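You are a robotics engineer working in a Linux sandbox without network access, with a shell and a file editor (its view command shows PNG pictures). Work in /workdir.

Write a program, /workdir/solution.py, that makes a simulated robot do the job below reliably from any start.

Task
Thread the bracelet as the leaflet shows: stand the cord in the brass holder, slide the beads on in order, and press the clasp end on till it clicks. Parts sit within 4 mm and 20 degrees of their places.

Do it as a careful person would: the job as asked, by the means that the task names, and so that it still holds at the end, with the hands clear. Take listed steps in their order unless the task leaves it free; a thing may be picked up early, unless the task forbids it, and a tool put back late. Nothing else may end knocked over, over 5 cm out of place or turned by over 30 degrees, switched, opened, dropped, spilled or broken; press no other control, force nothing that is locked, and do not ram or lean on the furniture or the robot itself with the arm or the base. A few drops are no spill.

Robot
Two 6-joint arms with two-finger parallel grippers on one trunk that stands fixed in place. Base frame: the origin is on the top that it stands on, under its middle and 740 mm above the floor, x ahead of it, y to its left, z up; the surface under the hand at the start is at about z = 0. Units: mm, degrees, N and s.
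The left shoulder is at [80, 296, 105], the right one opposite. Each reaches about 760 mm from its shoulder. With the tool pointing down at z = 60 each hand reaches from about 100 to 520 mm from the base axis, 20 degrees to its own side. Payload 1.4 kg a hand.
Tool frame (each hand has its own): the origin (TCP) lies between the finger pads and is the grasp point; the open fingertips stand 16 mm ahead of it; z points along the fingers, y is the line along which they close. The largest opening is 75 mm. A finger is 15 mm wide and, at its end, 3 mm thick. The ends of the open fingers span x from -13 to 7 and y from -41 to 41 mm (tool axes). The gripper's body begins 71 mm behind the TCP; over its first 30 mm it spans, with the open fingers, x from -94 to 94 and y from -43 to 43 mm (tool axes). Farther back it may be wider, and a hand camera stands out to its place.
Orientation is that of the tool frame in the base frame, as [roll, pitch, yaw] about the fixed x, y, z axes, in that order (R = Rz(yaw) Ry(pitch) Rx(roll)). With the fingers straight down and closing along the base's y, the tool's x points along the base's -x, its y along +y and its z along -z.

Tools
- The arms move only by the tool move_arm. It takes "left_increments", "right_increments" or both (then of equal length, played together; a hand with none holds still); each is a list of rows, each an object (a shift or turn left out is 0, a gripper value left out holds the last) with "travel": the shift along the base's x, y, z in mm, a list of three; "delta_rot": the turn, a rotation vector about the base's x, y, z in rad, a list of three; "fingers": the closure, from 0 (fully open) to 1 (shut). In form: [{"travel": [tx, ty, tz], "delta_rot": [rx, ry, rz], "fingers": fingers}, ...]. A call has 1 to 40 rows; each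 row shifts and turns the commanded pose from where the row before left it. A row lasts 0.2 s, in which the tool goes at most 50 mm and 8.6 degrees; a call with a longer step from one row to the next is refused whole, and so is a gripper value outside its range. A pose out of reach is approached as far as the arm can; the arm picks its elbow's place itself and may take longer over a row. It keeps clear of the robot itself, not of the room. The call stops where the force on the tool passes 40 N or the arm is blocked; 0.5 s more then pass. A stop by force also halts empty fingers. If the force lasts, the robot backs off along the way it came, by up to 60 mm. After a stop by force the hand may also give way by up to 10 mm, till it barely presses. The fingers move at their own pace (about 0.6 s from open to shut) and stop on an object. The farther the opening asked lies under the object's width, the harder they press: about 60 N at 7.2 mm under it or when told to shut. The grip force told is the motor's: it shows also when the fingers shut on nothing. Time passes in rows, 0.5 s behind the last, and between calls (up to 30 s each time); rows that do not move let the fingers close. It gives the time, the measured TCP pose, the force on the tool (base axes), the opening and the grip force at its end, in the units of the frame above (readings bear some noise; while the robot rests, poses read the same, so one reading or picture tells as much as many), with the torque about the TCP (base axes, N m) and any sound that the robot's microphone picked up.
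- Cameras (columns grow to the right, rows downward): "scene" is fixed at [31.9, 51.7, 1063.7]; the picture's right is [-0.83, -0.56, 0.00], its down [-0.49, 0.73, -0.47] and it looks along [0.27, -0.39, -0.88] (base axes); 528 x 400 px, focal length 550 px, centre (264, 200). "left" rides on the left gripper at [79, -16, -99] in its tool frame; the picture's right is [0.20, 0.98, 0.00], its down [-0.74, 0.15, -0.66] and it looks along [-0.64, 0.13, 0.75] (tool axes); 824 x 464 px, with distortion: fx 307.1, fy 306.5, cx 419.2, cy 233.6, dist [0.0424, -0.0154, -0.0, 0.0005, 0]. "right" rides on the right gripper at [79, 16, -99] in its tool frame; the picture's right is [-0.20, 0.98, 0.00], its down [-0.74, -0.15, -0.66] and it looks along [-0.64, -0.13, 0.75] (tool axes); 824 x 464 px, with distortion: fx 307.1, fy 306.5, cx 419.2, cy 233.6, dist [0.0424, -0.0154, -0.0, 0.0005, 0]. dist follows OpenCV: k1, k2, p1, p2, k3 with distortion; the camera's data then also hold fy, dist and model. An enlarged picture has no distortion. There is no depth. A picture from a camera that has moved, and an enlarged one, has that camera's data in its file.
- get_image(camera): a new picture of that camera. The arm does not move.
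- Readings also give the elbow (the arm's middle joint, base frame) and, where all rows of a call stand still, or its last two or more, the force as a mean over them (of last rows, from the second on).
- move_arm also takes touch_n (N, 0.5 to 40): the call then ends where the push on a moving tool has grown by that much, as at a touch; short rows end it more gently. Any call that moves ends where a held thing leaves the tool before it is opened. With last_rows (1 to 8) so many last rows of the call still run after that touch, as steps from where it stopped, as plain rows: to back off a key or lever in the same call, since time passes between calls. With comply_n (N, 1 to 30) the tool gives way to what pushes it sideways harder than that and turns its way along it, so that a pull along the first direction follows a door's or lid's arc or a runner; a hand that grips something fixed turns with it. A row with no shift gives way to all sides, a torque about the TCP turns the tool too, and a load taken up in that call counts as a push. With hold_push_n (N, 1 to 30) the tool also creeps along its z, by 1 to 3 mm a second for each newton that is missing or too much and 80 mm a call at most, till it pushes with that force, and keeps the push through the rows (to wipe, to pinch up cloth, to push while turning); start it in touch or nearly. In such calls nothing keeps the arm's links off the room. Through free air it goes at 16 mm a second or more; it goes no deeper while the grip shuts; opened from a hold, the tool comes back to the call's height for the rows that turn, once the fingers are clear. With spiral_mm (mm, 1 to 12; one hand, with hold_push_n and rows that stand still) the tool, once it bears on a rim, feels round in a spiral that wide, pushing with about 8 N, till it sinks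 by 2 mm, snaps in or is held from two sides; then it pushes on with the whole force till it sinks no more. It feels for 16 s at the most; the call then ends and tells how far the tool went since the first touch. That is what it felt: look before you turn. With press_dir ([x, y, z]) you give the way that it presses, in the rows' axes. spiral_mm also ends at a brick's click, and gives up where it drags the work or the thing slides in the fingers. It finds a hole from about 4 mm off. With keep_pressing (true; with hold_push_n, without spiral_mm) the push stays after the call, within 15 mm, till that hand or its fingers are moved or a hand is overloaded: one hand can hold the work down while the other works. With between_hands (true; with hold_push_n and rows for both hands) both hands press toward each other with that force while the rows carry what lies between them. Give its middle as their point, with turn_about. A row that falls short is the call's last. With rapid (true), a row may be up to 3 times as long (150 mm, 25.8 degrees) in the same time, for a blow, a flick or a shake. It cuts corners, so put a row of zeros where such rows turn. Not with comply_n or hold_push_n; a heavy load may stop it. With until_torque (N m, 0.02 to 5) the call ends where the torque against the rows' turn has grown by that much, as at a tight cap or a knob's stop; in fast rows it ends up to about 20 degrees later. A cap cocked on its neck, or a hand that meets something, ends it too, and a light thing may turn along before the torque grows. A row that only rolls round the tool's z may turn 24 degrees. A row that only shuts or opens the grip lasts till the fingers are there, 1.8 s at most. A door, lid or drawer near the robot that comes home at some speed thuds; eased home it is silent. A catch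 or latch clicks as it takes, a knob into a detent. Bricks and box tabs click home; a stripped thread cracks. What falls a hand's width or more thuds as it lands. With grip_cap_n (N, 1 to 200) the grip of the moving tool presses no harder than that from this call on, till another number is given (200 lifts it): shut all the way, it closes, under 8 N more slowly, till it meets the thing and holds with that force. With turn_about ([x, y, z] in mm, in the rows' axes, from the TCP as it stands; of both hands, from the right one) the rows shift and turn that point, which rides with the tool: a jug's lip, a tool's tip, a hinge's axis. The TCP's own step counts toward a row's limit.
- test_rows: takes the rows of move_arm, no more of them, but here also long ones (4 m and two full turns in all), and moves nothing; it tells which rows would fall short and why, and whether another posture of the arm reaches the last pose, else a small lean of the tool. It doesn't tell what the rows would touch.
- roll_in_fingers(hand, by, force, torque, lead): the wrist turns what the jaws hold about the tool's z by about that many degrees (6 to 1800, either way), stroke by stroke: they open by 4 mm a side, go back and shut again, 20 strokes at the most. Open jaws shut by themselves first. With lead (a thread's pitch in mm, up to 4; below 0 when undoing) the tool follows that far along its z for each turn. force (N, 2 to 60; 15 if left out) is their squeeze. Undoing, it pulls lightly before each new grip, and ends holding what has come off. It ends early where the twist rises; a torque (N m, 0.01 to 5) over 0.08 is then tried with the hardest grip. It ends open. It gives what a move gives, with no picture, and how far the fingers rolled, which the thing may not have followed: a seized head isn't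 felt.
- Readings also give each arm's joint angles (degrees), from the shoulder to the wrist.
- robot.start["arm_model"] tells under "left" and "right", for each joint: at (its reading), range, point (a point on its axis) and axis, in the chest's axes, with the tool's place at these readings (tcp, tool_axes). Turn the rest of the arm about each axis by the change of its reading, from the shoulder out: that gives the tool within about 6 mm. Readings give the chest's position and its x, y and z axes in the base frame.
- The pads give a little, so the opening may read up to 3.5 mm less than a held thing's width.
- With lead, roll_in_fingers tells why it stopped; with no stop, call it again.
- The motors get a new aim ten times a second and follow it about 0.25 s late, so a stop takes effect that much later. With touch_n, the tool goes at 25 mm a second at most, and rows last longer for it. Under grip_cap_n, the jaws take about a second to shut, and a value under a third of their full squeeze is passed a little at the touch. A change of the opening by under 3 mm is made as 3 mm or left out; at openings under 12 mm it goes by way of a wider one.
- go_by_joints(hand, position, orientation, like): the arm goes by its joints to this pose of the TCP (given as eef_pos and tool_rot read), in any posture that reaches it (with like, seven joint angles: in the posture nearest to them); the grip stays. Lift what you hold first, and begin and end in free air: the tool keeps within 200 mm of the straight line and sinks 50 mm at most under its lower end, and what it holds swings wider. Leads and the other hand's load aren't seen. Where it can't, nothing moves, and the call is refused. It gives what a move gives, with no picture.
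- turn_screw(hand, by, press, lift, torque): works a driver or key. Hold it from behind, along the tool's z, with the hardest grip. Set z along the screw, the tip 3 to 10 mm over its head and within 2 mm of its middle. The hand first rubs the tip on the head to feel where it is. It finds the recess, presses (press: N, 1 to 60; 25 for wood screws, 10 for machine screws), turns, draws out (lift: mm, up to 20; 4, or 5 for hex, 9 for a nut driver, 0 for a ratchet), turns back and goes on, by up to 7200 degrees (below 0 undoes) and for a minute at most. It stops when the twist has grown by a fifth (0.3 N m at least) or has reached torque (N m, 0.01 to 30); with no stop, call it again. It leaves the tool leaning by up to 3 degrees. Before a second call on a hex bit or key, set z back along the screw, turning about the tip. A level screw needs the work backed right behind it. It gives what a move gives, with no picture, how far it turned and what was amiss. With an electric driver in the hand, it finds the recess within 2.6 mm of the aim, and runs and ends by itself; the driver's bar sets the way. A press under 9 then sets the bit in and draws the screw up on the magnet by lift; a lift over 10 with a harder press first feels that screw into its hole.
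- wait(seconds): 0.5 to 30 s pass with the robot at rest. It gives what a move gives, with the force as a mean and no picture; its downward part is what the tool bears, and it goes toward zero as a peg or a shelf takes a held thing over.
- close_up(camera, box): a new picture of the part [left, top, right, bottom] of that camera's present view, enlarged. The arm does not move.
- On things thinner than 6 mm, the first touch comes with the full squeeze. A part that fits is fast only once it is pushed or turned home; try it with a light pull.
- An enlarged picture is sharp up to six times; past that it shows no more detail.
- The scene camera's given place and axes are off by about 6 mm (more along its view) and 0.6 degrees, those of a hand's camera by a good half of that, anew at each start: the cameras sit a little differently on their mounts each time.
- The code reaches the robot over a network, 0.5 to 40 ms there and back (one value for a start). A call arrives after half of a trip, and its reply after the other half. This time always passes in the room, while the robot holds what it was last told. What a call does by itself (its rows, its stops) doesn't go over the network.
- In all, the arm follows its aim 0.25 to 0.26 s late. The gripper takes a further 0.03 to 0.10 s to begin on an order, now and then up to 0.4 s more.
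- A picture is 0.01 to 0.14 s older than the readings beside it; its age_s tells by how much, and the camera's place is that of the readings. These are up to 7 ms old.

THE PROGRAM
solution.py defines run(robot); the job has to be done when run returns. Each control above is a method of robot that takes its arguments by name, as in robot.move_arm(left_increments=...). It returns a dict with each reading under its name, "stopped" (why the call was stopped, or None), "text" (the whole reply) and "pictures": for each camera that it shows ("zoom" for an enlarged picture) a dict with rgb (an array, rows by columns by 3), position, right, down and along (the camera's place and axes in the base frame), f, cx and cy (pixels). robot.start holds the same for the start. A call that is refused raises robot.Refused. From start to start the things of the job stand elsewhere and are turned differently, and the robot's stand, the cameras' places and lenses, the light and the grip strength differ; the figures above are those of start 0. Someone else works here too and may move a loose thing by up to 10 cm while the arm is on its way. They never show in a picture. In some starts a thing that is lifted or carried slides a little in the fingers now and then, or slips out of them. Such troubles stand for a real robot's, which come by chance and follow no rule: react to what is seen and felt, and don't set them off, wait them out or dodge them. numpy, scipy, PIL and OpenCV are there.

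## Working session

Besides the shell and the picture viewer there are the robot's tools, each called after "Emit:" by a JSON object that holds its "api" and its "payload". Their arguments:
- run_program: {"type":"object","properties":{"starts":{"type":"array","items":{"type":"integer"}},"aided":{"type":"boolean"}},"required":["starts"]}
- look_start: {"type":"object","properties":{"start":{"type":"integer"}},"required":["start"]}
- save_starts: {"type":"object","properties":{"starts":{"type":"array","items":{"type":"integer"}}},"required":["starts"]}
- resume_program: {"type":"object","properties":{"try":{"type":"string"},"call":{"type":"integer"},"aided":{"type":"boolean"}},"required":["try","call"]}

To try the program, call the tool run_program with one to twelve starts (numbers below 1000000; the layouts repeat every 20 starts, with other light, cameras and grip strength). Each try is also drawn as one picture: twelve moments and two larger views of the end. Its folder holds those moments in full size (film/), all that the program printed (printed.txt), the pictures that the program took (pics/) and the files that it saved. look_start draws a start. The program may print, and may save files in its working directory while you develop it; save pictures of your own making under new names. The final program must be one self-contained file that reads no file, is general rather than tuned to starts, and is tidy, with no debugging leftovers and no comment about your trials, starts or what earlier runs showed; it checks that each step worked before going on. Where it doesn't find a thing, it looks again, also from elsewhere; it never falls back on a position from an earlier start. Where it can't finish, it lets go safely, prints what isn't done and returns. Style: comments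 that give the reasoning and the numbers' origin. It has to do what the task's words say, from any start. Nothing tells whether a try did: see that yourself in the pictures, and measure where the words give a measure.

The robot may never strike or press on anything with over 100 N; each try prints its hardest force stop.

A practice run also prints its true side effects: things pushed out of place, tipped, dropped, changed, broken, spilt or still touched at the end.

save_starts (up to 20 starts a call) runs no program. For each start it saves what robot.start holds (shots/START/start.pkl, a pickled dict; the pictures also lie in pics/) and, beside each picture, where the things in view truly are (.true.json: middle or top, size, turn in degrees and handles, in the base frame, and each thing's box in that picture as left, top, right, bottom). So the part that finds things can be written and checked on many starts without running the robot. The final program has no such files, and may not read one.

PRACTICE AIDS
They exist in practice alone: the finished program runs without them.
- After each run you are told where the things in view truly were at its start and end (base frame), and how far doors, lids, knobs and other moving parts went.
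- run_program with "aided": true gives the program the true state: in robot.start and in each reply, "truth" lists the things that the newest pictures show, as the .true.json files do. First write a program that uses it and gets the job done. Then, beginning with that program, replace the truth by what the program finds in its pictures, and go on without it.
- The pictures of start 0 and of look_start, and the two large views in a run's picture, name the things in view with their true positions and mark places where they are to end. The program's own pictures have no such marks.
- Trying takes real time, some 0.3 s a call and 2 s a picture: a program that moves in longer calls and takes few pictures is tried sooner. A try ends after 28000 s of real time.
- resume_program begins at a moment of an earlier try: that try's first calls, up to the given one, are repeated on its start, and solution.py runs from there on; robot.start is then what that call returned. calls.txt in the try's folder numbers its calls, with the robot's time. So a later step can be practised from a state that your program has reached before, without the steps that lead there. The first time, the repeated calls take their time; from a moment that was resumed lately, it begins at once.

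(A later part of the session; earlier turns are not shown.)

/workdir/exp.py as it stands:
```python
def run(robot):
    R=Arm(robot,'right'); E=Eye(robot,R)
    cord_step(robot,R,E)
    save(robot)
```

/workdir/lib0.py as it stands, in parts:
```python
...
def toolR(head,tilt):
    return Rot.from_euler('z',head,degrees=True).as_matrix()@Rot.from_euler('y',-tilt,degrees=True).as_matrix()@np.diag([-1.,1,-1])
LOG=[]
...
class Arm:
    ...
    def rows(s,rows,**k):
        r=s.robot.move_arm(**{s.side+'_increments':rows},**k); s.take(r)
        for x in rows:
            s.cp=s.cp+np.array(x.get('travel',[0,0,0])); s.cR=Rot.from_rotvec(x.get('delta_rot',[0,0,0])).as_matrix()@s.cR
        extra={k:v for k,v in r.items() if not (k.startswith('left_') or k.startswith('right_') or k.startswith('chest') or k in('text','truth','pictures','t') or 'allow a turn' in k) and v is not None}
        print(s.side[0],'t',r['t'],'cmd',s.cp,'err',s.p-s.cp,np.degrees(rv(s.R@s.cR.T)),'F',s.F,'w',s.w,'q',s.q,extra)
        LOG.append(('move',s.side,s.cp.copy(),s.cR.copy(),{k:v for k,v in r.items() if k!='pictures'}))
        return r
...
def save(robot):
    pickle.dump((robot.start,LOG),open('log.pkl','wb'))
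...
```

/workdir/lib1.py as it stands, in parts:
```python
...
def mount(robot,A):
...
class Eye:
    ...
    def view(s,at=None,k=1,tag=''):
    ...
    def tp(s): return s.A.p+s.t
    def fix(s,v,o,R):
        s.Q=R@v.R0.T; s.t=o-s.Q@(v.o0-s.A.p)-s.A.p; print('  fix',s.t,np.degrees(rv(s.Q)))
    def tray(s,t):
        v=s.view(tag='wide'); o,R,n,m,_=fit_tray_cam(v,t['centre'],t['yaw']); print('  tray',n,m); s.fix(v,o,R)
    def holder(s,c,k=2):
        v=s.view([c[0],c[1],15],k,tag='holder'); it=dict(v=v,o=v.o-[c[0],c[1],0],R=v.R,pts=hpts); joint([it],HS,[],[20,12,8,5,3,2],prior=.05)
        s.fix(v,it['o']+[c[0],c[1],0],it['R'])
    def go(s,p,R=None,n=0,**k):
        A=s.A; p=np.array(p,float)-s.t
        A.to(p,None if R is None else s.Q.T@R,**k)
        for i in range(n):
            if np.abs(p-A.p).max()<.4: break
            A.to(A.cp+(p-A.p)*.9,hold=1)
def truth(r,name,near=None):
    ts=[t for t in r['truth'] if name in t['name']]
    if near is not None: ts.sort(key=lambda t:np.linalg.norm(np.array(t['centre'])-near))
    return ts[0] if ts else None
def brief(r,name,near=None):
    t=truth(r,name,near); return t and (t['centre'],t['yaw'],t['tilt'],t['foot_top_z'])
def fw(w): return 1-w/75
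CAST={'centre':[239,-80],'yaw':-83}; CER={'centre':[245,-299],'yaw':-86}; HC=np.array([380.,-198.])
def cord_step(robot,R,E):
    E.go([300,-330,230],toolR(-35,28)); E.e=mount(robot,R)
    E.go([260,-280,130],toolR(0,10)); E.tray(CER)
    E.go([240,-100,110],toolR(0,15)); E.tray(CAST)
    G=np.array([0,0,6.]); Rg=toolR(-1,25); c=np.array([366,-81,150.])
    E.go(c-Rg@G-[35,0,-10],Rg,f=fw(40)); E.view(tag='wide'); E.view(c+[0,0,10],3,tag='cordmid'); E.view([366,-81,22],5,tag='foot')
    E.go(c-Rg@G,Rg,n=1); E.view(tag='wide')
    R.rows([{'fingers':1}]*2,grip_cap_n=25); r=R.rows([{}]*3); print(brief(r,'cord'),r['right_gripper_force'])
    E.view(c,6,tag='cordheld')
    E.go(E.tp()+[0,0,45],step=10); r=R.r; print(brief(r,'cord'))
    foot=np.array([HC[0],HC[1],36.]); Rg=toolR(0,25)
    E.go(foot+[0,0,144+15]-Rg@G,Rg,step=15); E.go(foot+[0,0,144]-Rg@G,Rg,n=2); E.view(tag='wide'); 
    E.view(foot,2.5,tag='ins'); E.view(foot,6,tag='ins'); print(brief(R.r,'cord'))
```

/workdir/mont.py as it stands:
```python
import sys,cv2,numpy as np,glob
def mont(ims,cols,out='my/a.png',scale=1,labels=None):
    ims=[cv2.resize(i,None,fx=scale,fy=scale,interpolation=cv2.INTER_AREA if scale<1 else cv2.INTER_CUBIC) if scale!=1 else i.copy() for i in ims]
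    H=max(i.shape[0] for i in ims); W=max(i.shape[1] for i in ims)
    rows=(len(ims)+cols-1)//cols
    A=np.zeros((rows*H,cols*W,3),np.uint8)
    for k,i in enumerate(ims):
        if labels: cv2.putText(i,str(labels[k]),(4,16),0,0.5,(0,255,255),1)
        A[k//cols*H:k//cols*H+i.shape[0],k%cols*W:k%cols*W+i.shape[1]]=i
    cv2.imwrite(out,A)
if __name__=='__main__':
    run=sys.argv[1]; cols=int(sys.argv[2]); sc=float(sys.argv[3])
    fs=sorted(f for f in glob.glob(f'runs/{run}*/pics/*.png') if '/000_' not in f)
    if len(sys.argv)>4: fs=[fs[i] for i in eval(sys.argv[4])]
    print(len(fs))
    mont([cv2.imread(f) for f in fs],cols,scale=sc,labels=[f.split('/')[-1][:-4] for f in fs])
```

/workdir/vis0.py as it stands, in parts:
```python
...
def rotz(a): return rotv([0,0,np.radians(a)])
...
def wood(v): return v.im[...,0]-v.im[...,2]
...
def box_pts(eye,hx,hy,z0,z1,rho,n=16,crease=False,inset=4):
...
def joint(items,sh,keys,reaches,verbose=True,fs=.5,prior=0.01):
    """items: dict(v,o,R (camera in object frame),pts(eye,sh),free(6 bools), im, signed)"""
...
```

View /workdir/my/a.png

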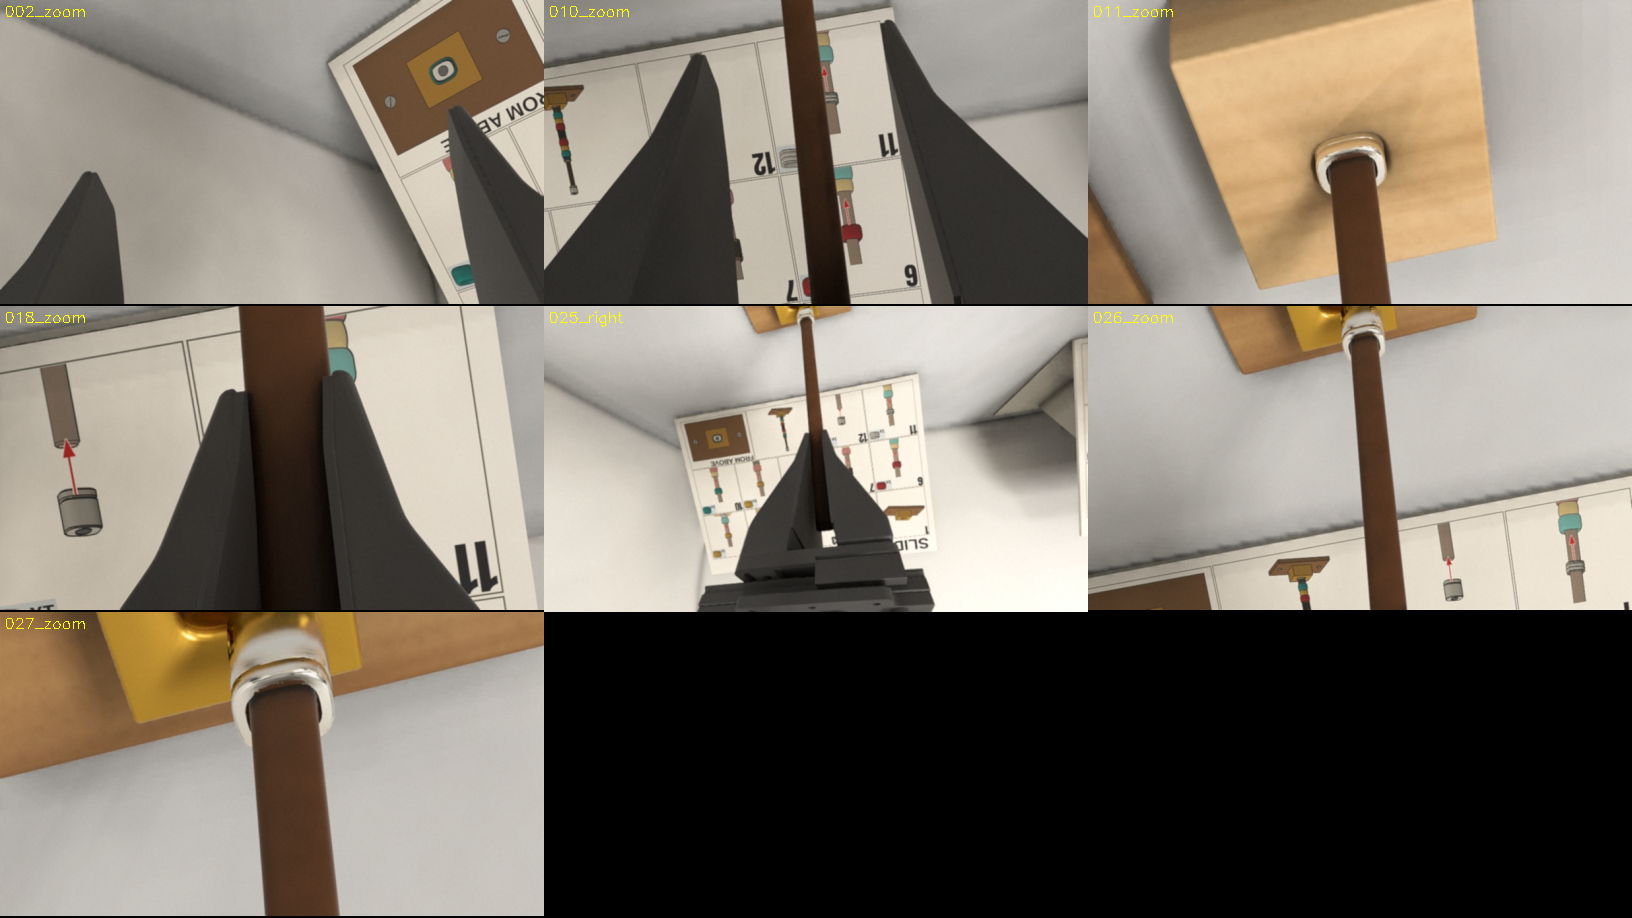

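```bash
cd /workdir
python3 - <<'EOF'
s=open('lib1.py').read()
s=s[:s.index('def cord_step')]
s+='''
def block(E,c,yaw,k=3):
    v=E.view([c[0],c[1],15],k,tag='block'); Rb=rotz(yaw); c=np.array([c[0],c[1],0.])
    it=dict(v=v,o=(v.o-c)@Rb,R=Rb.T@v.R,pts=lambda e,s:box_pts(e,30,30,0,22,1.5),im=wood(v),signed=True); joint([it],{},[],[40,25,12,6,3,2],prior=.05)
    E.fix(v,Rb@it['o']+c,Rb@it['R'])
def cord_step(robot,R,E):
    E.go([250,-430,230],toolR(-70,28),hold=2); E.e=mount(robot,R)
    E.go([260,-280,130],toolR(0,10),hold=2); E.tray(CER)
    E.go([240,-100,110],toolR(0,15),hold=2); E.tray(CAST)
    G=np.array([1,0,11.]); Rg=toolR(-1,15); c=np.array([366,-81,136.])
    E.go(c-Rg@G-[35,0,0],Rg,f=fw(40),hold=2); block(E,c,-91)
    E.go(c-Rg@G,Rg,n=1,hold=2); block(E,c,-91);  E.go(c-Rg@G,Rg,n=2)
    R.rows([{'fingers':1}]*2,grip_cap_n=25); r=R.rows([{}]*2); print(brief(r,'cord'),r['right_gripper_force'])
    block(E,c,-91); E.view([366,-81,22],6,tag='foot')
    ft=(np.array([366,-81,6.])-E.tp())@(E.Q@R.R); print('foot in tool',ft); Rin=rotz(1)@E.Q@R.R
    E.view(c,6,tag='cordheld')
    E.go(E.tp()+[0,0,45],step=10); r=R.r; print(brief(r,'cord'))
    foot=np.array([HC[0],HC[1],36.])
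    E.go(foot+[0,0,12]-Rin@ft,Rin,step=15,hold=2); E.holder(HC)
    E.go(foot-Rin@ft,Rin,n=1,hold=2); E.holder(HC,3)
    E.go(foot-[0,0,3]-E.Q@R.R@ft,n=3);  E.view(foot,6,tag='ins'); print(brief(R.r,'cord'))
    r=R.rows([{'travel':[0,0,-3]}]*9,touch_n=6); print(r['stopped'],brief(r,'cord'),E.tp()+E.Q@R.R@ft)
    E.view(foot,6,tag='ins')
    r=R.rows([{}]*2); 
    r=R.rows([{'fingers':fw(30)}]*3); E.view(foot,6,tag='ins'); print(brief(r,'cord'))
    R.cp=R.p.copy()
    R.rows([{'travel':[-20,0,10]}]*2); 
'''
open('lib1.py','w').write(s)
EOF
cat lib0.py vis0.py lib1.py exp.py > solution.py
```

```text
(no output)
```

Emit:
{"api": "run_program", "payload": {"starts": [18], "aided": true}}

```text
start 18: the program ran to its end; ended at 34 s after 36 calls; force stops 0; side effects: none; picture: runs/007_start18/film.png
truly, at the start (base frame, mm): silver ribbed spacer middle [257.0, -33.0, 9.0], turned -74.0 degrees; teal ceramic bead middle [225.0, -345.0, 11.0], turned -97.0 degrees; gold barrel bead middle [211.0, -39.0, 10.0], turned -103.0 degrees; red ceramic bead middle [271.0, -342.0, 11.0], turned -68.0 degrees; crystal barrel middle [222.0, -126.0, 14.0], turned -70.0 degrees; red ceramic bead middle [219.0, -257.0, 11.0], turned -89.0 degrees; gold barrel bead middle [268.0, -120.0, 10.0], turned -82.0 degrees; teal ceramic bead middle [268.0, -298.0, 11.0], turned -105.0 degrees; silver ribbed spacer middle [216.0, -83.0, 9.0], turned -66.0 degrees; brown bracelet cord middle [366.0, -81.0, 104.0], turned -91.0 degrees; silver clasp end middle [264.0, -254.0, 12.0], turned -86.0 degrees; oak spacer tube middle [425.0, 175.0, 60.0], turned -90.0 degrees; spring comb middle [367.0, 175.0, 60.0], turned -90.0 degrees; plain loom side middle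 [432.0, 380.0, 6.0], turned -90.0 degrees; bolted loom side middle [317.0, 380.0, 61.0], turned -90.0 degrees; oak parts rack middle [367.0, 175.0, 18.0], turned -90.0 degrees
truly, at the end (base frame, mm): silver ribbed spacer middle [257.0, -33.0, 9.0], turned -74.0 degrees; teal ceramic bead middle [225.0, -345.0, 11.0], turned -97.0 degrees; gold barrel bead middle [211.0, -39.0, 10.0], turned -103.0 degrees; red ceramic bead middle [271.0, -342.0, 11.0], turned -68.0 degrees; crystal barrel middle [222.0, -126.0, 14.0], turned -70.0 degrees; red ceramic bead middle [219.0, -257.0, 11.0], turned -89.0 degrees; gold barrel bead middle [268.0, -120.0, 10.0], turned -82.0 degrees; teal ceramic bead middle [268.0, -298.0, 11.0], turned -105.0 degrees; silver ribbed spacer middle [216.0, -83.0, 9.0], turned -66.0 degrees; brown bracelet cord middle [378.0, -200.0, 113.0], turned -94.0 degrees; silver clasp end middle [264.0, -254.0, 12.0], turned -86.0 degrees; oak spacer tube middle [425.0, 175.0, 60.0], turned -90.0 degrees; spring comb middle [367.0, 175.0, 60.0], turned -90.0 degrees; plain loom side middle [432.0, 380.0, 6.0], turned -90.0 degrees; bolted loom side middle [317.0, 380.0, 61.0], turned -90.0 degrees; oak parts rack middle [367.0, 175.0, 18.0], turned -90.0 degrees
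2 -0.5 -0.6] [-0.02 -0.01  0.39] F [-3.7 -4.1 -4.4] w 9.0 q [ 36.7  21.9  61.8  83.4 100.   35. ] {}
([365.0, -81.0, 149.0], -91.0, 0, [51.0, 246.0])
r t 23.7 cmd [ 378.62 -196.13  189.4 ] err [-0.22  0.83 -2.  ] [-0.47  0.27  0.16] F [1.6 0.3 2.3] w 9.0 q [18.9 11.  77.4 76.7 95.7 16.5] {}
  fix [ 1.91 -3.91 -1.9 ] [ 2.72  0.05 -0.15]
r t 24.9 cmd [ 376.45 -195.42  178.19] err [-0.45 -1.68  2.01] [ 0.05 -0.23  0.24] F [-0.9 -1.  -0.1] w 9.0 q [19.4 11.1 78.9 76.4 97.3 17.7] {}
r t 25.8 cmd [ 376.85 -193.92  176.39] err [-0.95 -0.88  1.31] [ 0.05 -0.13  0.24] F [0.6 0.1 0.4] w 9.0 q [19.8 11.3 79.4 75.8 97.3 18. ] {}
  fix [2.5  0.6  0.91] [ 1.32  0.68 -1.08]
r t 26.6 cmd [ 377.11 -196.62  172.39] err [-0.71  0.62 -0.99] [-0.06  0.17  0.12] F [-1.1 -1.6 -0.9] w 9.0 q [19.5 11.2 80.8 74.7 97.3 17.8] {}
r t 27.5 cmd [ 377.76 -197.18  173.28] err [-1.26  0.48 -1.98] [-0.06  0.17  0.12] F [-0.1  0.2 -0.1] w 9.0 q [19.4 11.2 80.8 74.7 97.3 17.8] {}
r t 28.5 cmd [ 378.31 -197.1   174.25] err [-1.31  1.   -1.75] [-0.05 -0.03  0.12] F [-1.3 -0.9 -0.8] w 9.0 q [19.4 11.3 80.5 74.8 97.3 17.8] {}
r t 29.4 cmd [ 378.41 -197.57  174.15] err [-1.11  1.07 -1.55] [-0.05 -0.03  0.12] F [-1.3 -0.3 -1.2] w 9.0 q [19.4 11.3 80.4 74.8 97.3 17.7] {}
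([379.0, -196.0, 130.0], -91.0, 2, [32.0, 228.0])
r t 30.8 cmd [ 378.41 -197.57  147.15] err [-1.81 -0.13 21.75] [-0.05  0.07  0.12] F [-2.9  0.3 -2.3] w 9.0 q [19.3 11.  81.7 74.  97.3 17.6] {'stopped': "stopped in row 4 (right hand): the force on the tool changed by as much as was asked; the commanded pose now lies on the row's line, as far along as the tool got", 'stopped in row 4 (right hand)': "the force on the tool changed by as much as was asked; the commanded pose now lies on the row's line, as far along as the tool got"}
stopped in row 4 (right hand): the force on the tool changed by as much as was asked; the commanded pose now lies on the row's line, as far along as the tool got ([378.0, -197.0, 126.0], -91.0, 2, [28.0, 224.0]) [ 378.98 -199.32   29.52]
r t 31.8 cmd [ 378.41 -197.57  147.15] err [-1.91  0.17 21.75] [-0.05 -0.03  0.22] F [-1.4 -0.6 -0.6] w 9.0 q [19.4 10.9 81.7 73.9 97.3 17.6] {}
r t 33.1 cmd [ 378.41 -197.57  147.15] err [-1.11  0.17 21.65] [-0.05 -0.03  0.12] F [-0.8 -0.2 -1.1] w 30.0 q [19.3 11.1 81.5 74.  97.3 17.6] {}
([376.0, -201.0, 113.0], -94.0, 1, [15.0, 210.0])
r t 34.1 cmd [ 337.3 -197.4  188.8] err [3.3 0.7 0.4] [ 0.14 -0.12  0.27] F [ 0.4 -0.2  1.1] w 30.0 q [21.6  4.4 84.5 77.8 97.7 19.8] {}
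```

```bash
cd /workdir
python3 - <<'EOF'
s=open('lib0.py').read()
s=s.replace("        extra={k:v for k,v in r.items()","        if r['stopped']: s.cp=s.p.copy()\n        extra={k:str(v)[:90] for k,v in r.items()").replace("or 'allow a turn' in k)","or 'allow a turn' in k or k.startswith('stopped in'))")
open('lib0.py','w').write(s)
EOF
cat > exp.py <<'EOF'
def pick(robot,R,E,name,pos,yaw,L,h,tray,tilt=28):
    Rg=toolR(yaw+90,tilt); fwd=rotz(yaw+90)@[1,0,0]; c=np.array([pos[0],pos[1],4+h/2])
    tcp=c-2.5*fwd-[0,0,3]-Rg@[7,0,16]
    E.go([250,E.tp()[1],230],toolR(0,28),f=fw(L+12))
    E.go(tcp+[0,0,70],Rg,hold=1); E.tray(tray); E.view(c,6,tag=('far',name,c,yaw))
    E.go(tcp+[0,0,22],Rg,hold=2); E.tray(tray); E.view(c,6,tag=('hover',name,c,yaw))
    E.go(tcp,Rg,n=2,step=12,hold=1); E.tray(tray); E.view(c,6,tag=('at',name,c,yaw)); print('tcp err',E.tp()-tcp)
    r=R.rows([{'fingers':1}],grip_cap_n=18); print('GRIP',r['right_gripper_force'],R.w,brief(r,name,c))
    E.view(c,6,tag=('grip',name,c,yaw)); g=(c-E.tp())@(E.Q@R.R)
    E.go(E.tp()+[0,0,30],step=15); E.view(E.tp()+E.Q@R.R@g,6,tag=('lift',name,c,yaw)); print(brief(R.r,name,c+[0,0,30]))
    return g
def thread(robot,R,E,name,g,h,down):
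    Rg=toolR(0,28); top=np.array([377.5,-200.5,210])
    E.go([min(E.tp()[0],270),E.tp()[1],240],Rg)
    E.go(top+[0,0,h/2+12]-Rg@g,Rg,hold=1)
    for i in range(4):
        E.view(top+[0,0,5],6,tag=('over',name)); tr={'truth':LOG[-2][4]}
        b=truth(tr,name,top); cd=truth(tr,'bracelet cord'); print('over',brief(tr,name,top),brief(tr,'bracelet cord'))
        d=np.array([cd['centre'][0],cd['centre'][1],210+h/2+4])-b['centre']
        if np.abs(d).max()<.6: break
        R.rows([{'travel':d.tolist()},{}])
    if name=='clasp':
        r=R.rows([{'travel':[0,0,-2]}]*10,touch_n=8); E.view(top,6,tag=('on',name)); print('ON',brief({'truth':LOG[-2][4]},name,top))
        for i in range(6):
            r=R.rows([{'travel':[0,0,-3]},{},{}]); E.view(top,6,tag=('on',name)); print('ON',brief({'truth':LOG[-2][4]},name,top),brief({'truth':LOG[-2][4]},'bracelet cord'))
            if 'click' in r['text']: print(r['text']); break
    else:
        r=R.rows([{'travel':[0,0,-2]}]*9+[{}],touch_n=8); E.view(top,6,tag=('on',name)); print('ON',brief({'truth':LOG[-2][4]},name,top))
        if down: r=R.rows([{'travel':[0,0,-down/10]}]*10,touch_n=8)
        E.view(tag='wide');  print('DOWN',brief({'truth':LOG[-2][4]},name,top),brief({'truth':LOG[-2][4]},'bracelet cord'))
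    r=R.rows([{'fingers':fw(32)}]*3); R.cp=R.p.copy()
    R.rows([{'travel':[-25,0,5]}]*3); E.view(tag='wide'); print('END',brief(R.r,name,[377,-200,100]))
def run(robot):
    R=Arm(robot,'right'); E=Eye(robot,R)
    cord_step(robot,R,E)
    for name,pos,yaw,L,h,tray,down in [('spacer',(257,-33),-74,15,9,CAST,0),('teal',(268,-298),-105,18,13,CER,60),('gold',(268,-120),-82,16,11,CAST,40),('red',(271,-342),-68,18,13,CER,0),('crystal',(222,-126),-70,15,20,CAST,40),('clasp',(264,-254),-86,15,16,CER,0)]:
        print('=====',name)
        g=pick(robot,R,E,name,pos,yaw,L,h,tray); thread(robot,R,E,name,g,h,down)
    save(robot)
EOF
cat lib0.py vis0.py lib1.py exp.py > solution.py
```

```text
(no output)
```

Emit:
{"api": "run_program", "payload": {"starts": [18], "aided": true}}

```text
start 18: the program ran to its end; ended at 190 s after 236 calls; force stops 0; side effects: none; picture: runs/008_start18/film.png
truly, at the start (base frame, mm): silver ribbed spacer middle [257.0, -33.0, 9.0], turned -74.0 degrees; teal ceramic bead middle [225.0, -345.0, 11.0], turned -97.0 degrees; gold barrel bead middle [211.0, -39.0, 10.0], turned -103.0 degrees; red ceramic bead middle [271.0, -342.0, 11.0], turned -68.0 degrees; crystal barrel middle [222.0, -126.0, 14.0], turned -70.0 degrees; red ceramic bead middle [219.0, -257.0, 11.0], turned -89.0 degrees; gold barrel bead middle [268.0, -120.0, 10.0], turned -82.0 degrees; teal ceramic bead middle [268.0, -298.0, 11.0], turned -105.0 degrees; silver ribbed spacer middle [216.0, -83.0, 9.0], turned -66.0 degrees; brown bracelet cord middle [366.0, -81.0, 104.0], turned -91.0 degrees; silver clasp end middle [264.0, -254.0, 12.0], turned -86.0 degrees; oak spacer tube middle [425.0, 175.0, 60.0], turned -90.0 degrees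; spring comb middle [367.0, 175.0, 60.0], turned -90.0 degrees; plain loom side middle [432.0, 380.0, 6.0], turned -90.0 degrees; bolted loom side middle [317.0, 380.0, 61.0], turned -90.0 degrees; oak parts rack middle [367.0, 175.0, 18.0], turned -90.0 degrees
truly, at the end (base frame, mm): silver ribbed spacer middle [377.0, -200.0, 39.0], turned -105.0 degrees; teal ceramic bead middle [225.0, -345.0, 11.0], turned -97.0 degrees; gold barrel bead middle [211.0, -39.0, 10.0], turned -103.0 degrees; red ceramic bead middle [377.0, -200.0, 74.0], turned -87.0 degrees; crystal barrel middle [377.0, -199.0, 90.0], turned -92.0 degrees; red ceramic bead middle [219.0, -257.0, 11.0], turned -89.0 degrees; gold barrel bead middle [378.0, -200.0, 62.0], turned -93.0 degrees; teal ceramic bead middle [377.0, -200.0, 50.0], turned -105.0 degrees; silver ribbed spacer middle [217.0, -83.0, 9.0], turned -66.0 degrees; brown bracelet cord middle [377.0, -200.0, 113.0], turned -91.0 degrees; silver clasp end middle [377.0, -200.0, 210.0], turned -68.0 degrees; oak spacer tube middle [425.0, 175.0, 60.0], turned -90.0 degrees; spring comb middle [367.0, 175.0, 60.0], turned -90.0 degrees; plain loom side middle [432.0, 380.0, 6.0], turned -90.0 degrees; bolted loom side middle [317.0, 380.0, 61.0], turned -90.0 degrees; oak parts rack middle [367.0, 175.0, 18.0], turned -90.0 degrees
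0, 210.0])
r t 177.3 cmd [ 371.28 -201.64  238.31] err [ 0.52  1.54 -2.21] [0.21 0.62 0.42] F [-0.3  0.2 -1.1] w 14.5 q [ 20.7   1.4  78.8  73.4 100.2  17. ] {}
over ([377.0, -199.0, 221.0], -89.0, 1, [213.0, 229.0]) ([377.0, -200.0, 113.0], -90.0, 0, [15.0, 210.0])
r t 178.2 cmd [ 371.28 -202.64  239.31] err [ 0.32  1.74 -1.21] [0.21 0.42 0.42] F [0.  0.6 0.1] w 14.5 q [ 20.6   1.3  78.4  73.6 100.2  17. ] {}
r t 180.8 cmd [ 371.28 -202.64  219.31] err [2.92 2.54 5.09] [ 0.68 -0.87  0.36] F [1.2 0.5 3.7] w 14.5 q [ 20.6  -0.6  84.2  68.5 100.2  16.9] {}
ON ([380.0, -199.0, 210.0], -89.0, 1, [201.0, 218.0])
r t 181.9 cmd [ 371.28 -202.64  216.31] err [3.92 2.34 7.89] [ 0.95 -1.57  0.41] F [-0.6  0.2  3.9] w 14.5 q [ 20.5  -1.1  85.   67.5 100.2  16.9] {}
ON ([381.0, -199.0, 210.0], -89.0, 1, [201.0, 218.0]) ([379.0, -199.0, 113.0], -90.0, 1, [15.0, 210.0])
r t 183.1 cmd [ 371.28 -202.64  213.31] err [ 6.12  3.14 10.69] [ 1.22 -2.36  0.37] F [ 1.4 -0.5  4.6] w 14.5 q [ 20.5  -1.5  85.7  66.2 100.2  16.9] {}
ON ([383.0, -198.0, 210.0], -89.0, 2, [201.0, 218.0]) ([380.0, -199.0, 113.0], -90.0, 2, [15.0, 210.0])
r t 184.3 cmd [ 371.28 -202.64  210.31] err [ 7.72  3.64 12.99] [ 1.49 -3.16  0.33] F [1.1 0.1 4.6] w 14.5 q [ 20.5  -2.   86.6  65.  100.2  16.8] {}
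ON ([385.0, -197.0, 209.0], -89.0, 3, [201.0, 218.0]) ([381.0, -199.0, 113.0], -90.0, 3, [15.0, 210.0])
r t 185.4 cmd [ 371.28 -202.64  207.31] err [10.02  4.44 15.59] [ 1.75 -4.06  0.39] F [-0.2  0.4  5.3] w 14.5 q [ 20.5  -2.3  87.3  63.7 100.3  16.9] {}
ON ([388.0, -197.0, 209.0], -89.0, 4, [201.0, 218.0]) ([383.0, -198.0, 112.0], -89.0, 4, [15.0, 210.0])
r t 186.6 cmd [ 371.28 -202.64  204.31] err [11.22  5.04 18.29] [ 1.92 -4.56  0.4 ] F [0.5 0.9 5.5] w 14.5 q [ 20.5  -2.6  87.9  62.9 100.4  16.8] {}
ON ([389.0, -196.0, 209.0], -89.0, 5, [200.0, 217.0]) ([383.0, -198.0, 112.0], -88.0, 4, [15.0, 210.0])
r t 187.8 cmd [ 371.28 -202.64  201.31] err [13.12  5.24 20.69] [ 2.09 -5.26  0.32] F [-0.1 -0.1  6. ] w 14.5 q [ 20.5  -3.   88.7  61.8 100.4  16.8] {}
ON ([391.0, -196.0, 208.0], -89.0, 5, [200.0, 217.0]) ([384.0, -198.0, 112.0], -88.0, 5, [15.0, 210.0])
r t 189.1 cmd [ 371.28 -202.64  201.31] err [3.42 2.04 5.99] [ 0.6  -1.47  0.42] F [-0.1  0.6 -0.1] w 32.5 q [ 20.6  -2.2  90.   63.8 100.5  16.8] {}
r t 190.3 cmd [ 299.7 -200.6  222.3] err [-1.5 -1.8 -4.6] [ 0.14 -0.18  0.37] F [ 2.4 -0.1  1.3] w 32.5 q [ 27.2 -14.7  97.4  71.5 103.4  22.9] {}
END ([376.0, -199.0, 210.0], -68.0, 0, [202.0, 218.0])
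```

```bash
cd /workdir; grep -nE "=====|GRIP|^over|^ON|^DOWN|^END|tcp err|sound|stopped|heard|^\(|thud|click|out of reach" runs/008_start18/printed.txt | sed -E 's/r t ([0-9.]+) cmd.*F (\[[^]]*\]).*q \[[^]]*\]/t\1 \2/' | cut -c1-170 | head -90
```

```text
19:([366.0, -79.0, 104.0], -91.0, 0, [6.0, 201.0]) 24.0
23:([365.0, -80.0, 148.0], -91.0, 0, [51.0, 246.0])
33:([379.0, -198.0, 130.0], -90.0, 1, [32.0, 228.0])
34:t31.4 [-1.4  0.1 -1.5] {'stopped': 'stopped in row 7 (right hand): the force on the tool changed by as much as was asked; the '}
35:stopped in row 7 (right hand): the force on the tool changed by as much as was asked; the commanded pose now lies on the row's line, as far along as the tool got ([379
38:([378.0, -199.0, 113.0], -91.0, 1, [15.0, 210.0])
40:===== spacer
53:tcp err [ 0.49 -0.15 -1.03]
55:GRIP 14.6 14.0 ([256.0, -30.0, 9.0], -74.0, 0, [4.0, 13.0])
57:([255.0, -31.0, 36.0], -74.0, 1, [31.0, 40.0])
60:over ([374.0, -195.0, 229.0], -90.0, 1, [224.0, 233.0]) ([376.0, -201.0, 113.0], -91.0, 1, [15.0, 210.0])
62:over ([379.0, -199.0, 216.0], -90.0, 1, [212.0, 221.0]) ([376.0, -201.0, 113.0], -91.0, 1, [15.0, 210.0])
64:over ([377.0, -201.0, 219.0], -90.0, 1, [215.0, 224.0]) ([376.0, -201.0, 113.0], -91.0, 1, [15.0, 210.0])
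66:over ([376.0, -201.0, 220.0], -90.0, 1, [215.0, 225.0]) ([376.0, -201.0, 113.0], -91.0, 1, [15.0, 210.0])
69:ON ([375.0, -202.0, 201.0], -90.0, 1, [196.0, 205.0])
70:DOWN ([375.0, -202.0, 201.0], -90.0, 1, [196.0, 205.0]) ([376.0, -201.0, 113.0], -91.0, 1, [15.0, 210.0])
71:t58.7 [0.8 1.  0.1] {'heard': 'thud'}
73:END ([377.0, -200.0, 39.0], -99.0, 0, [34.0, 43.0])
74:===== teal
87:tcp err [ 0.06 -1.18 -0.17]
89:GRIP 15.2 16.8 ([267.0, -298.0, 11.0], -105.0, 0, [4.0, 17.0])
91:([265.0, -299.0, 39.0], -105.0, 0, [33.0, 46.0])
94:over ([375.0, -203.0, 231.0], -90.0, 1, [224.0, 237.0]) ([377.0, -200.0, 113.0], -91.0, 0, [15.0, 210.0])
96:over ([377.0, -200.0, 220.0], -90.0, 1, [214.0, 227.0]) ([377.0, -200.0, 113.0], -91.0, 0, [15.0, 210.0])
98:ON ([377.0, -199.0, 201.0], -90.0, 1, [194.0, 208.0])
100:DOWN ([377.0, -199.0, 141.0], -90.0, 1, [134.0, 148.0]) ([377.0, -200.0, 113.0], -91.0, 0, [15.0, 210.0])
101:t82.5 [0.4 0.5 0.1] {'heard': 'thud'}
103:END ([378.0, -200.0, 50.0], -94.0, 0, [43.0, 56.0])
104:===== gold
117:tcp err [ 1.39  0.56 -0.52]
119:GRIP 14.8 15.0 ([268.0, -119.0, 10.0], -82.0, 0, [4.0, 15.0])
121:([266.0, -121.0, 38.0], -82.0, 0, [32.0, 43.0])
124:over ([373.0, -197.0, 229.0], -89.0, 1, [224.0, 235.0]) ([377.0, -200.0, 113.0], -90.0, 0, [15.0, 210.0])
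126:over ([379.0, -199.0, 221.0], -89.0, 1, [215.0, 226.0]) ([377.0, -200.0, 113.0], -90.0, 0, [15.0, 210.0])
128:over ([378.0, -200.0, 217.0], -89.0, 1, [212.0, 223.0]) ([377.0, -200.0, 113.0], -90.0, 0, [15.0, 210.0])
130:over ([377.0, -200.0, 218.0], -89.0, 1, [213.0, 224.0]) ([377.0, -200.0, 113.0], -90.0, 0, [15.0, 210.0])
133:ON ([377.0, -201.0, 204.0], -89.0, 1, [198.0, 209.0])
135:DOWN ([377.0, -201.0, 164.0], -89.0, 1, [158.0, 169.0]) ([377.0, -200.0, 113.0], -90.0, 0, [15.0, 210.0])
136:t108.7 [2.  0.  0.1] {'heard': 'thud'}
138:END ([378.0, -200.0, 62.0], -95.0, 0, [56.0, 67.0])
139:===== red
152:tcp err [ 1.22  0.13 -0.98]
154:GRIP 14.9 16.8 ([271.0, -341.0, 11.0], -68.0, 0, [4.0, 17.0])
156:([268.0, -341.0, 39.0], -68.0, 0, [33.0, 46.0])
159:over ([373.0, -204.0, 228.0], -90.0, 1, [222.0, 235.0]) ([377.0, -200.0, 113.0], -90.0, 0, [15.0, 210.0])
161:over ([377.0, -200.0, 223.0], -90.0, 1, [216.0, 230.0]) ([377.0, -200.0, 113.0], -90.0, 0, [15.0, 210.0])
163:over ([377.0, -199.0, 219.0], -90.0, 1, [213.0, 226.0]) ([377.0, -200.0, 113.0], -90.0, 0, [15.0, 210.0])
165:over ([377.0, -199.0, 219.0], -90.0, 1, [213.0, 226.0]) ([377.0, -200.0, 113.0], -90.0, 0, [15.0, 210.0])
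168:ON ([378.0, -200.0, 203.0], -90.0, 1, [196.0, 209.0])
169:DOWN ([378.0, -200.0, 203.0], -90.0, 1, [196.0, 209.0]) ([377.0, -200.0, 113.0], -90.0, 0, [15.0, 210.0])
170:t133.3 [0.9 1.3 0.8] {'heard': 'thud'}
172:END ([377.0, -201.0, 74.0], -88.0, 0, [67.0, 80.0])
173:===== crystal
186:tcp err [-0.81  0.28 -0.84]
188:GRIP 15.7 14.5 ([222.0, -125.0, 14.0], -69.0, 0, [4.0, 24.0])
190:([220.0, -126.0, 43.0], -70.0, 0, [33.0, 53.0])
193:over ([375.0, -197.0, 234.0], -90.0, 1, [223.0, 244.0]) ([377.0, -200.0, 113.0], -90.0, 0, [15.0, 210.0])
195:over ([379.0, -199.0, 222.0], -90.0, 1, [212.0, 232.0]) ([377.0, -200.0, 113.0], -90.0, 0, [15.0, 210.0])
197:over ([378.0, -200.0, 224.0], -90.0, 1, [214.0, 234.0]) ([377.0, -200.0, 113.0], -90.0, 0, [15.0, 210.0])
199:over ([377.0, -200.0, 226.0], -90.0, 1, [215.0, 236.0]) ([377.0, -200.0, 113.0], -90.0, 0, [15.0, 210.0])
202:ON ([376.0, -201.0, 206.0], -90.0, 1, [196.0, 216.0])
204:DOWN ([376.0, -201.0, 165.0], -90.0, 1, [155.0, 175.0]) ([377.0, -200.0, 113.0], -90.0, 0, [15.0, 210.0])
207:END ([376.0, -201.0, 90.0], -93.0, 0, [80.0, 100.0])
208:===== clasp
220:tcp err [-0.34 -0.85  0.92]
222:GRIP 14.9 14.5 ([265.0, -253.0, 12.0], -86.0, 0, [4.0, 20.0])
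224:([264.0, -253.0, 41.0], -86.0, 0, [33.0, 49.0])
227:over ([378.0, -201.0, 231.0], -90.0, 0, [223.0, 239.0]) ([377.0, -200.0, 113.0], -90.0, 0, [15.0, 210.0])
229:over ([377.0, -199.0, 221.0], -89.0, 1, [213.0, 229.0]) ([377.0, -200.0, 113.0], -90.0, 0, [15.0, 210.0])
231:over ([377.0, -199.0, 221.0], -89.0, 1, [213.0, 229.0]) ([377.0, -200.0, 113.0], -90.0, 0, [15.0, 210.0])
233:over ([377.0, -199.0, 221.0], -89.0, 1, [213.0, 229.0]) ([377.0, -200.0, 113.0], -90.0, 0, [15.0, 210.0])
236:ON ([380.0, -199.0, 210.0], -89.0, 1, [201.0, 218.0])
238:ON ([381.0, -199.0, 210.0], -89.0, 1, [201.0, 218.0]) ([379.0, -199.0, 113.0], -90.0, 1, [15.0, 210.0])
240:ON ([383.0, -198.0, 210.0], -89.0, 2, [201.0, 218.0]) ([380.0, -199.0, 113.0], -90.0, 2, [15.0, 210.0])
242:ON ([385.0, -197.0, 209.0], -89.0, 3, [201.0, 218.0]) ([381.0, -199.0, 113.0], -90.0, 3, [15.0, 210.0])
244:ON ([388.0, -197.0, 209.0], -89.0, 4, [201.0, 218.0]) ([383.0, -198.0, 112.0], -89.0, 4, [15.0, 210.0])
246:ON ([389.0, -196.0, 209.0], -89.0, 5, [200.0, 217.0]) ([383.0, -198.0, 112.0], -88.0, 4, [15.0, 210.0])
248:ON ([391.0, -196.0, 208.0], -89.0, 5, [200.0, 217.0]) ([384.0, -198.0, 112.0], -88.0, 5, [15.0, 210.0])
251:END ([376.0, -199.0, 210.0], -68.0, 0, [202.0, 218.0])
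```

```bash
cd /workdir; python3 - <<'EOF'
import pickle,numpy as np
from mont import mont
st,L=pickle.load(open('runs/008_start18/log.pkl','rb'))
ims=[];lab=[]
for name in ('spacer','teal','gold','red','crystal','clasp'):
    for k in ('hover','grip','over','on'):
        ii=[i for i,e in enumerate(L) if e[0]=='pic' and type(e[2])==tuple and e[2][:2]==(k,name)]
        i=ii[-1] if k!='on' else ii[0]
        ims.append(L[i][3]['rgb'][20:440,162:662,::-1]); lab.append(f'{i} {k}')
mont(ims,4,scale=.72,labels=lab)
EOF
```

```text
(no output)
```

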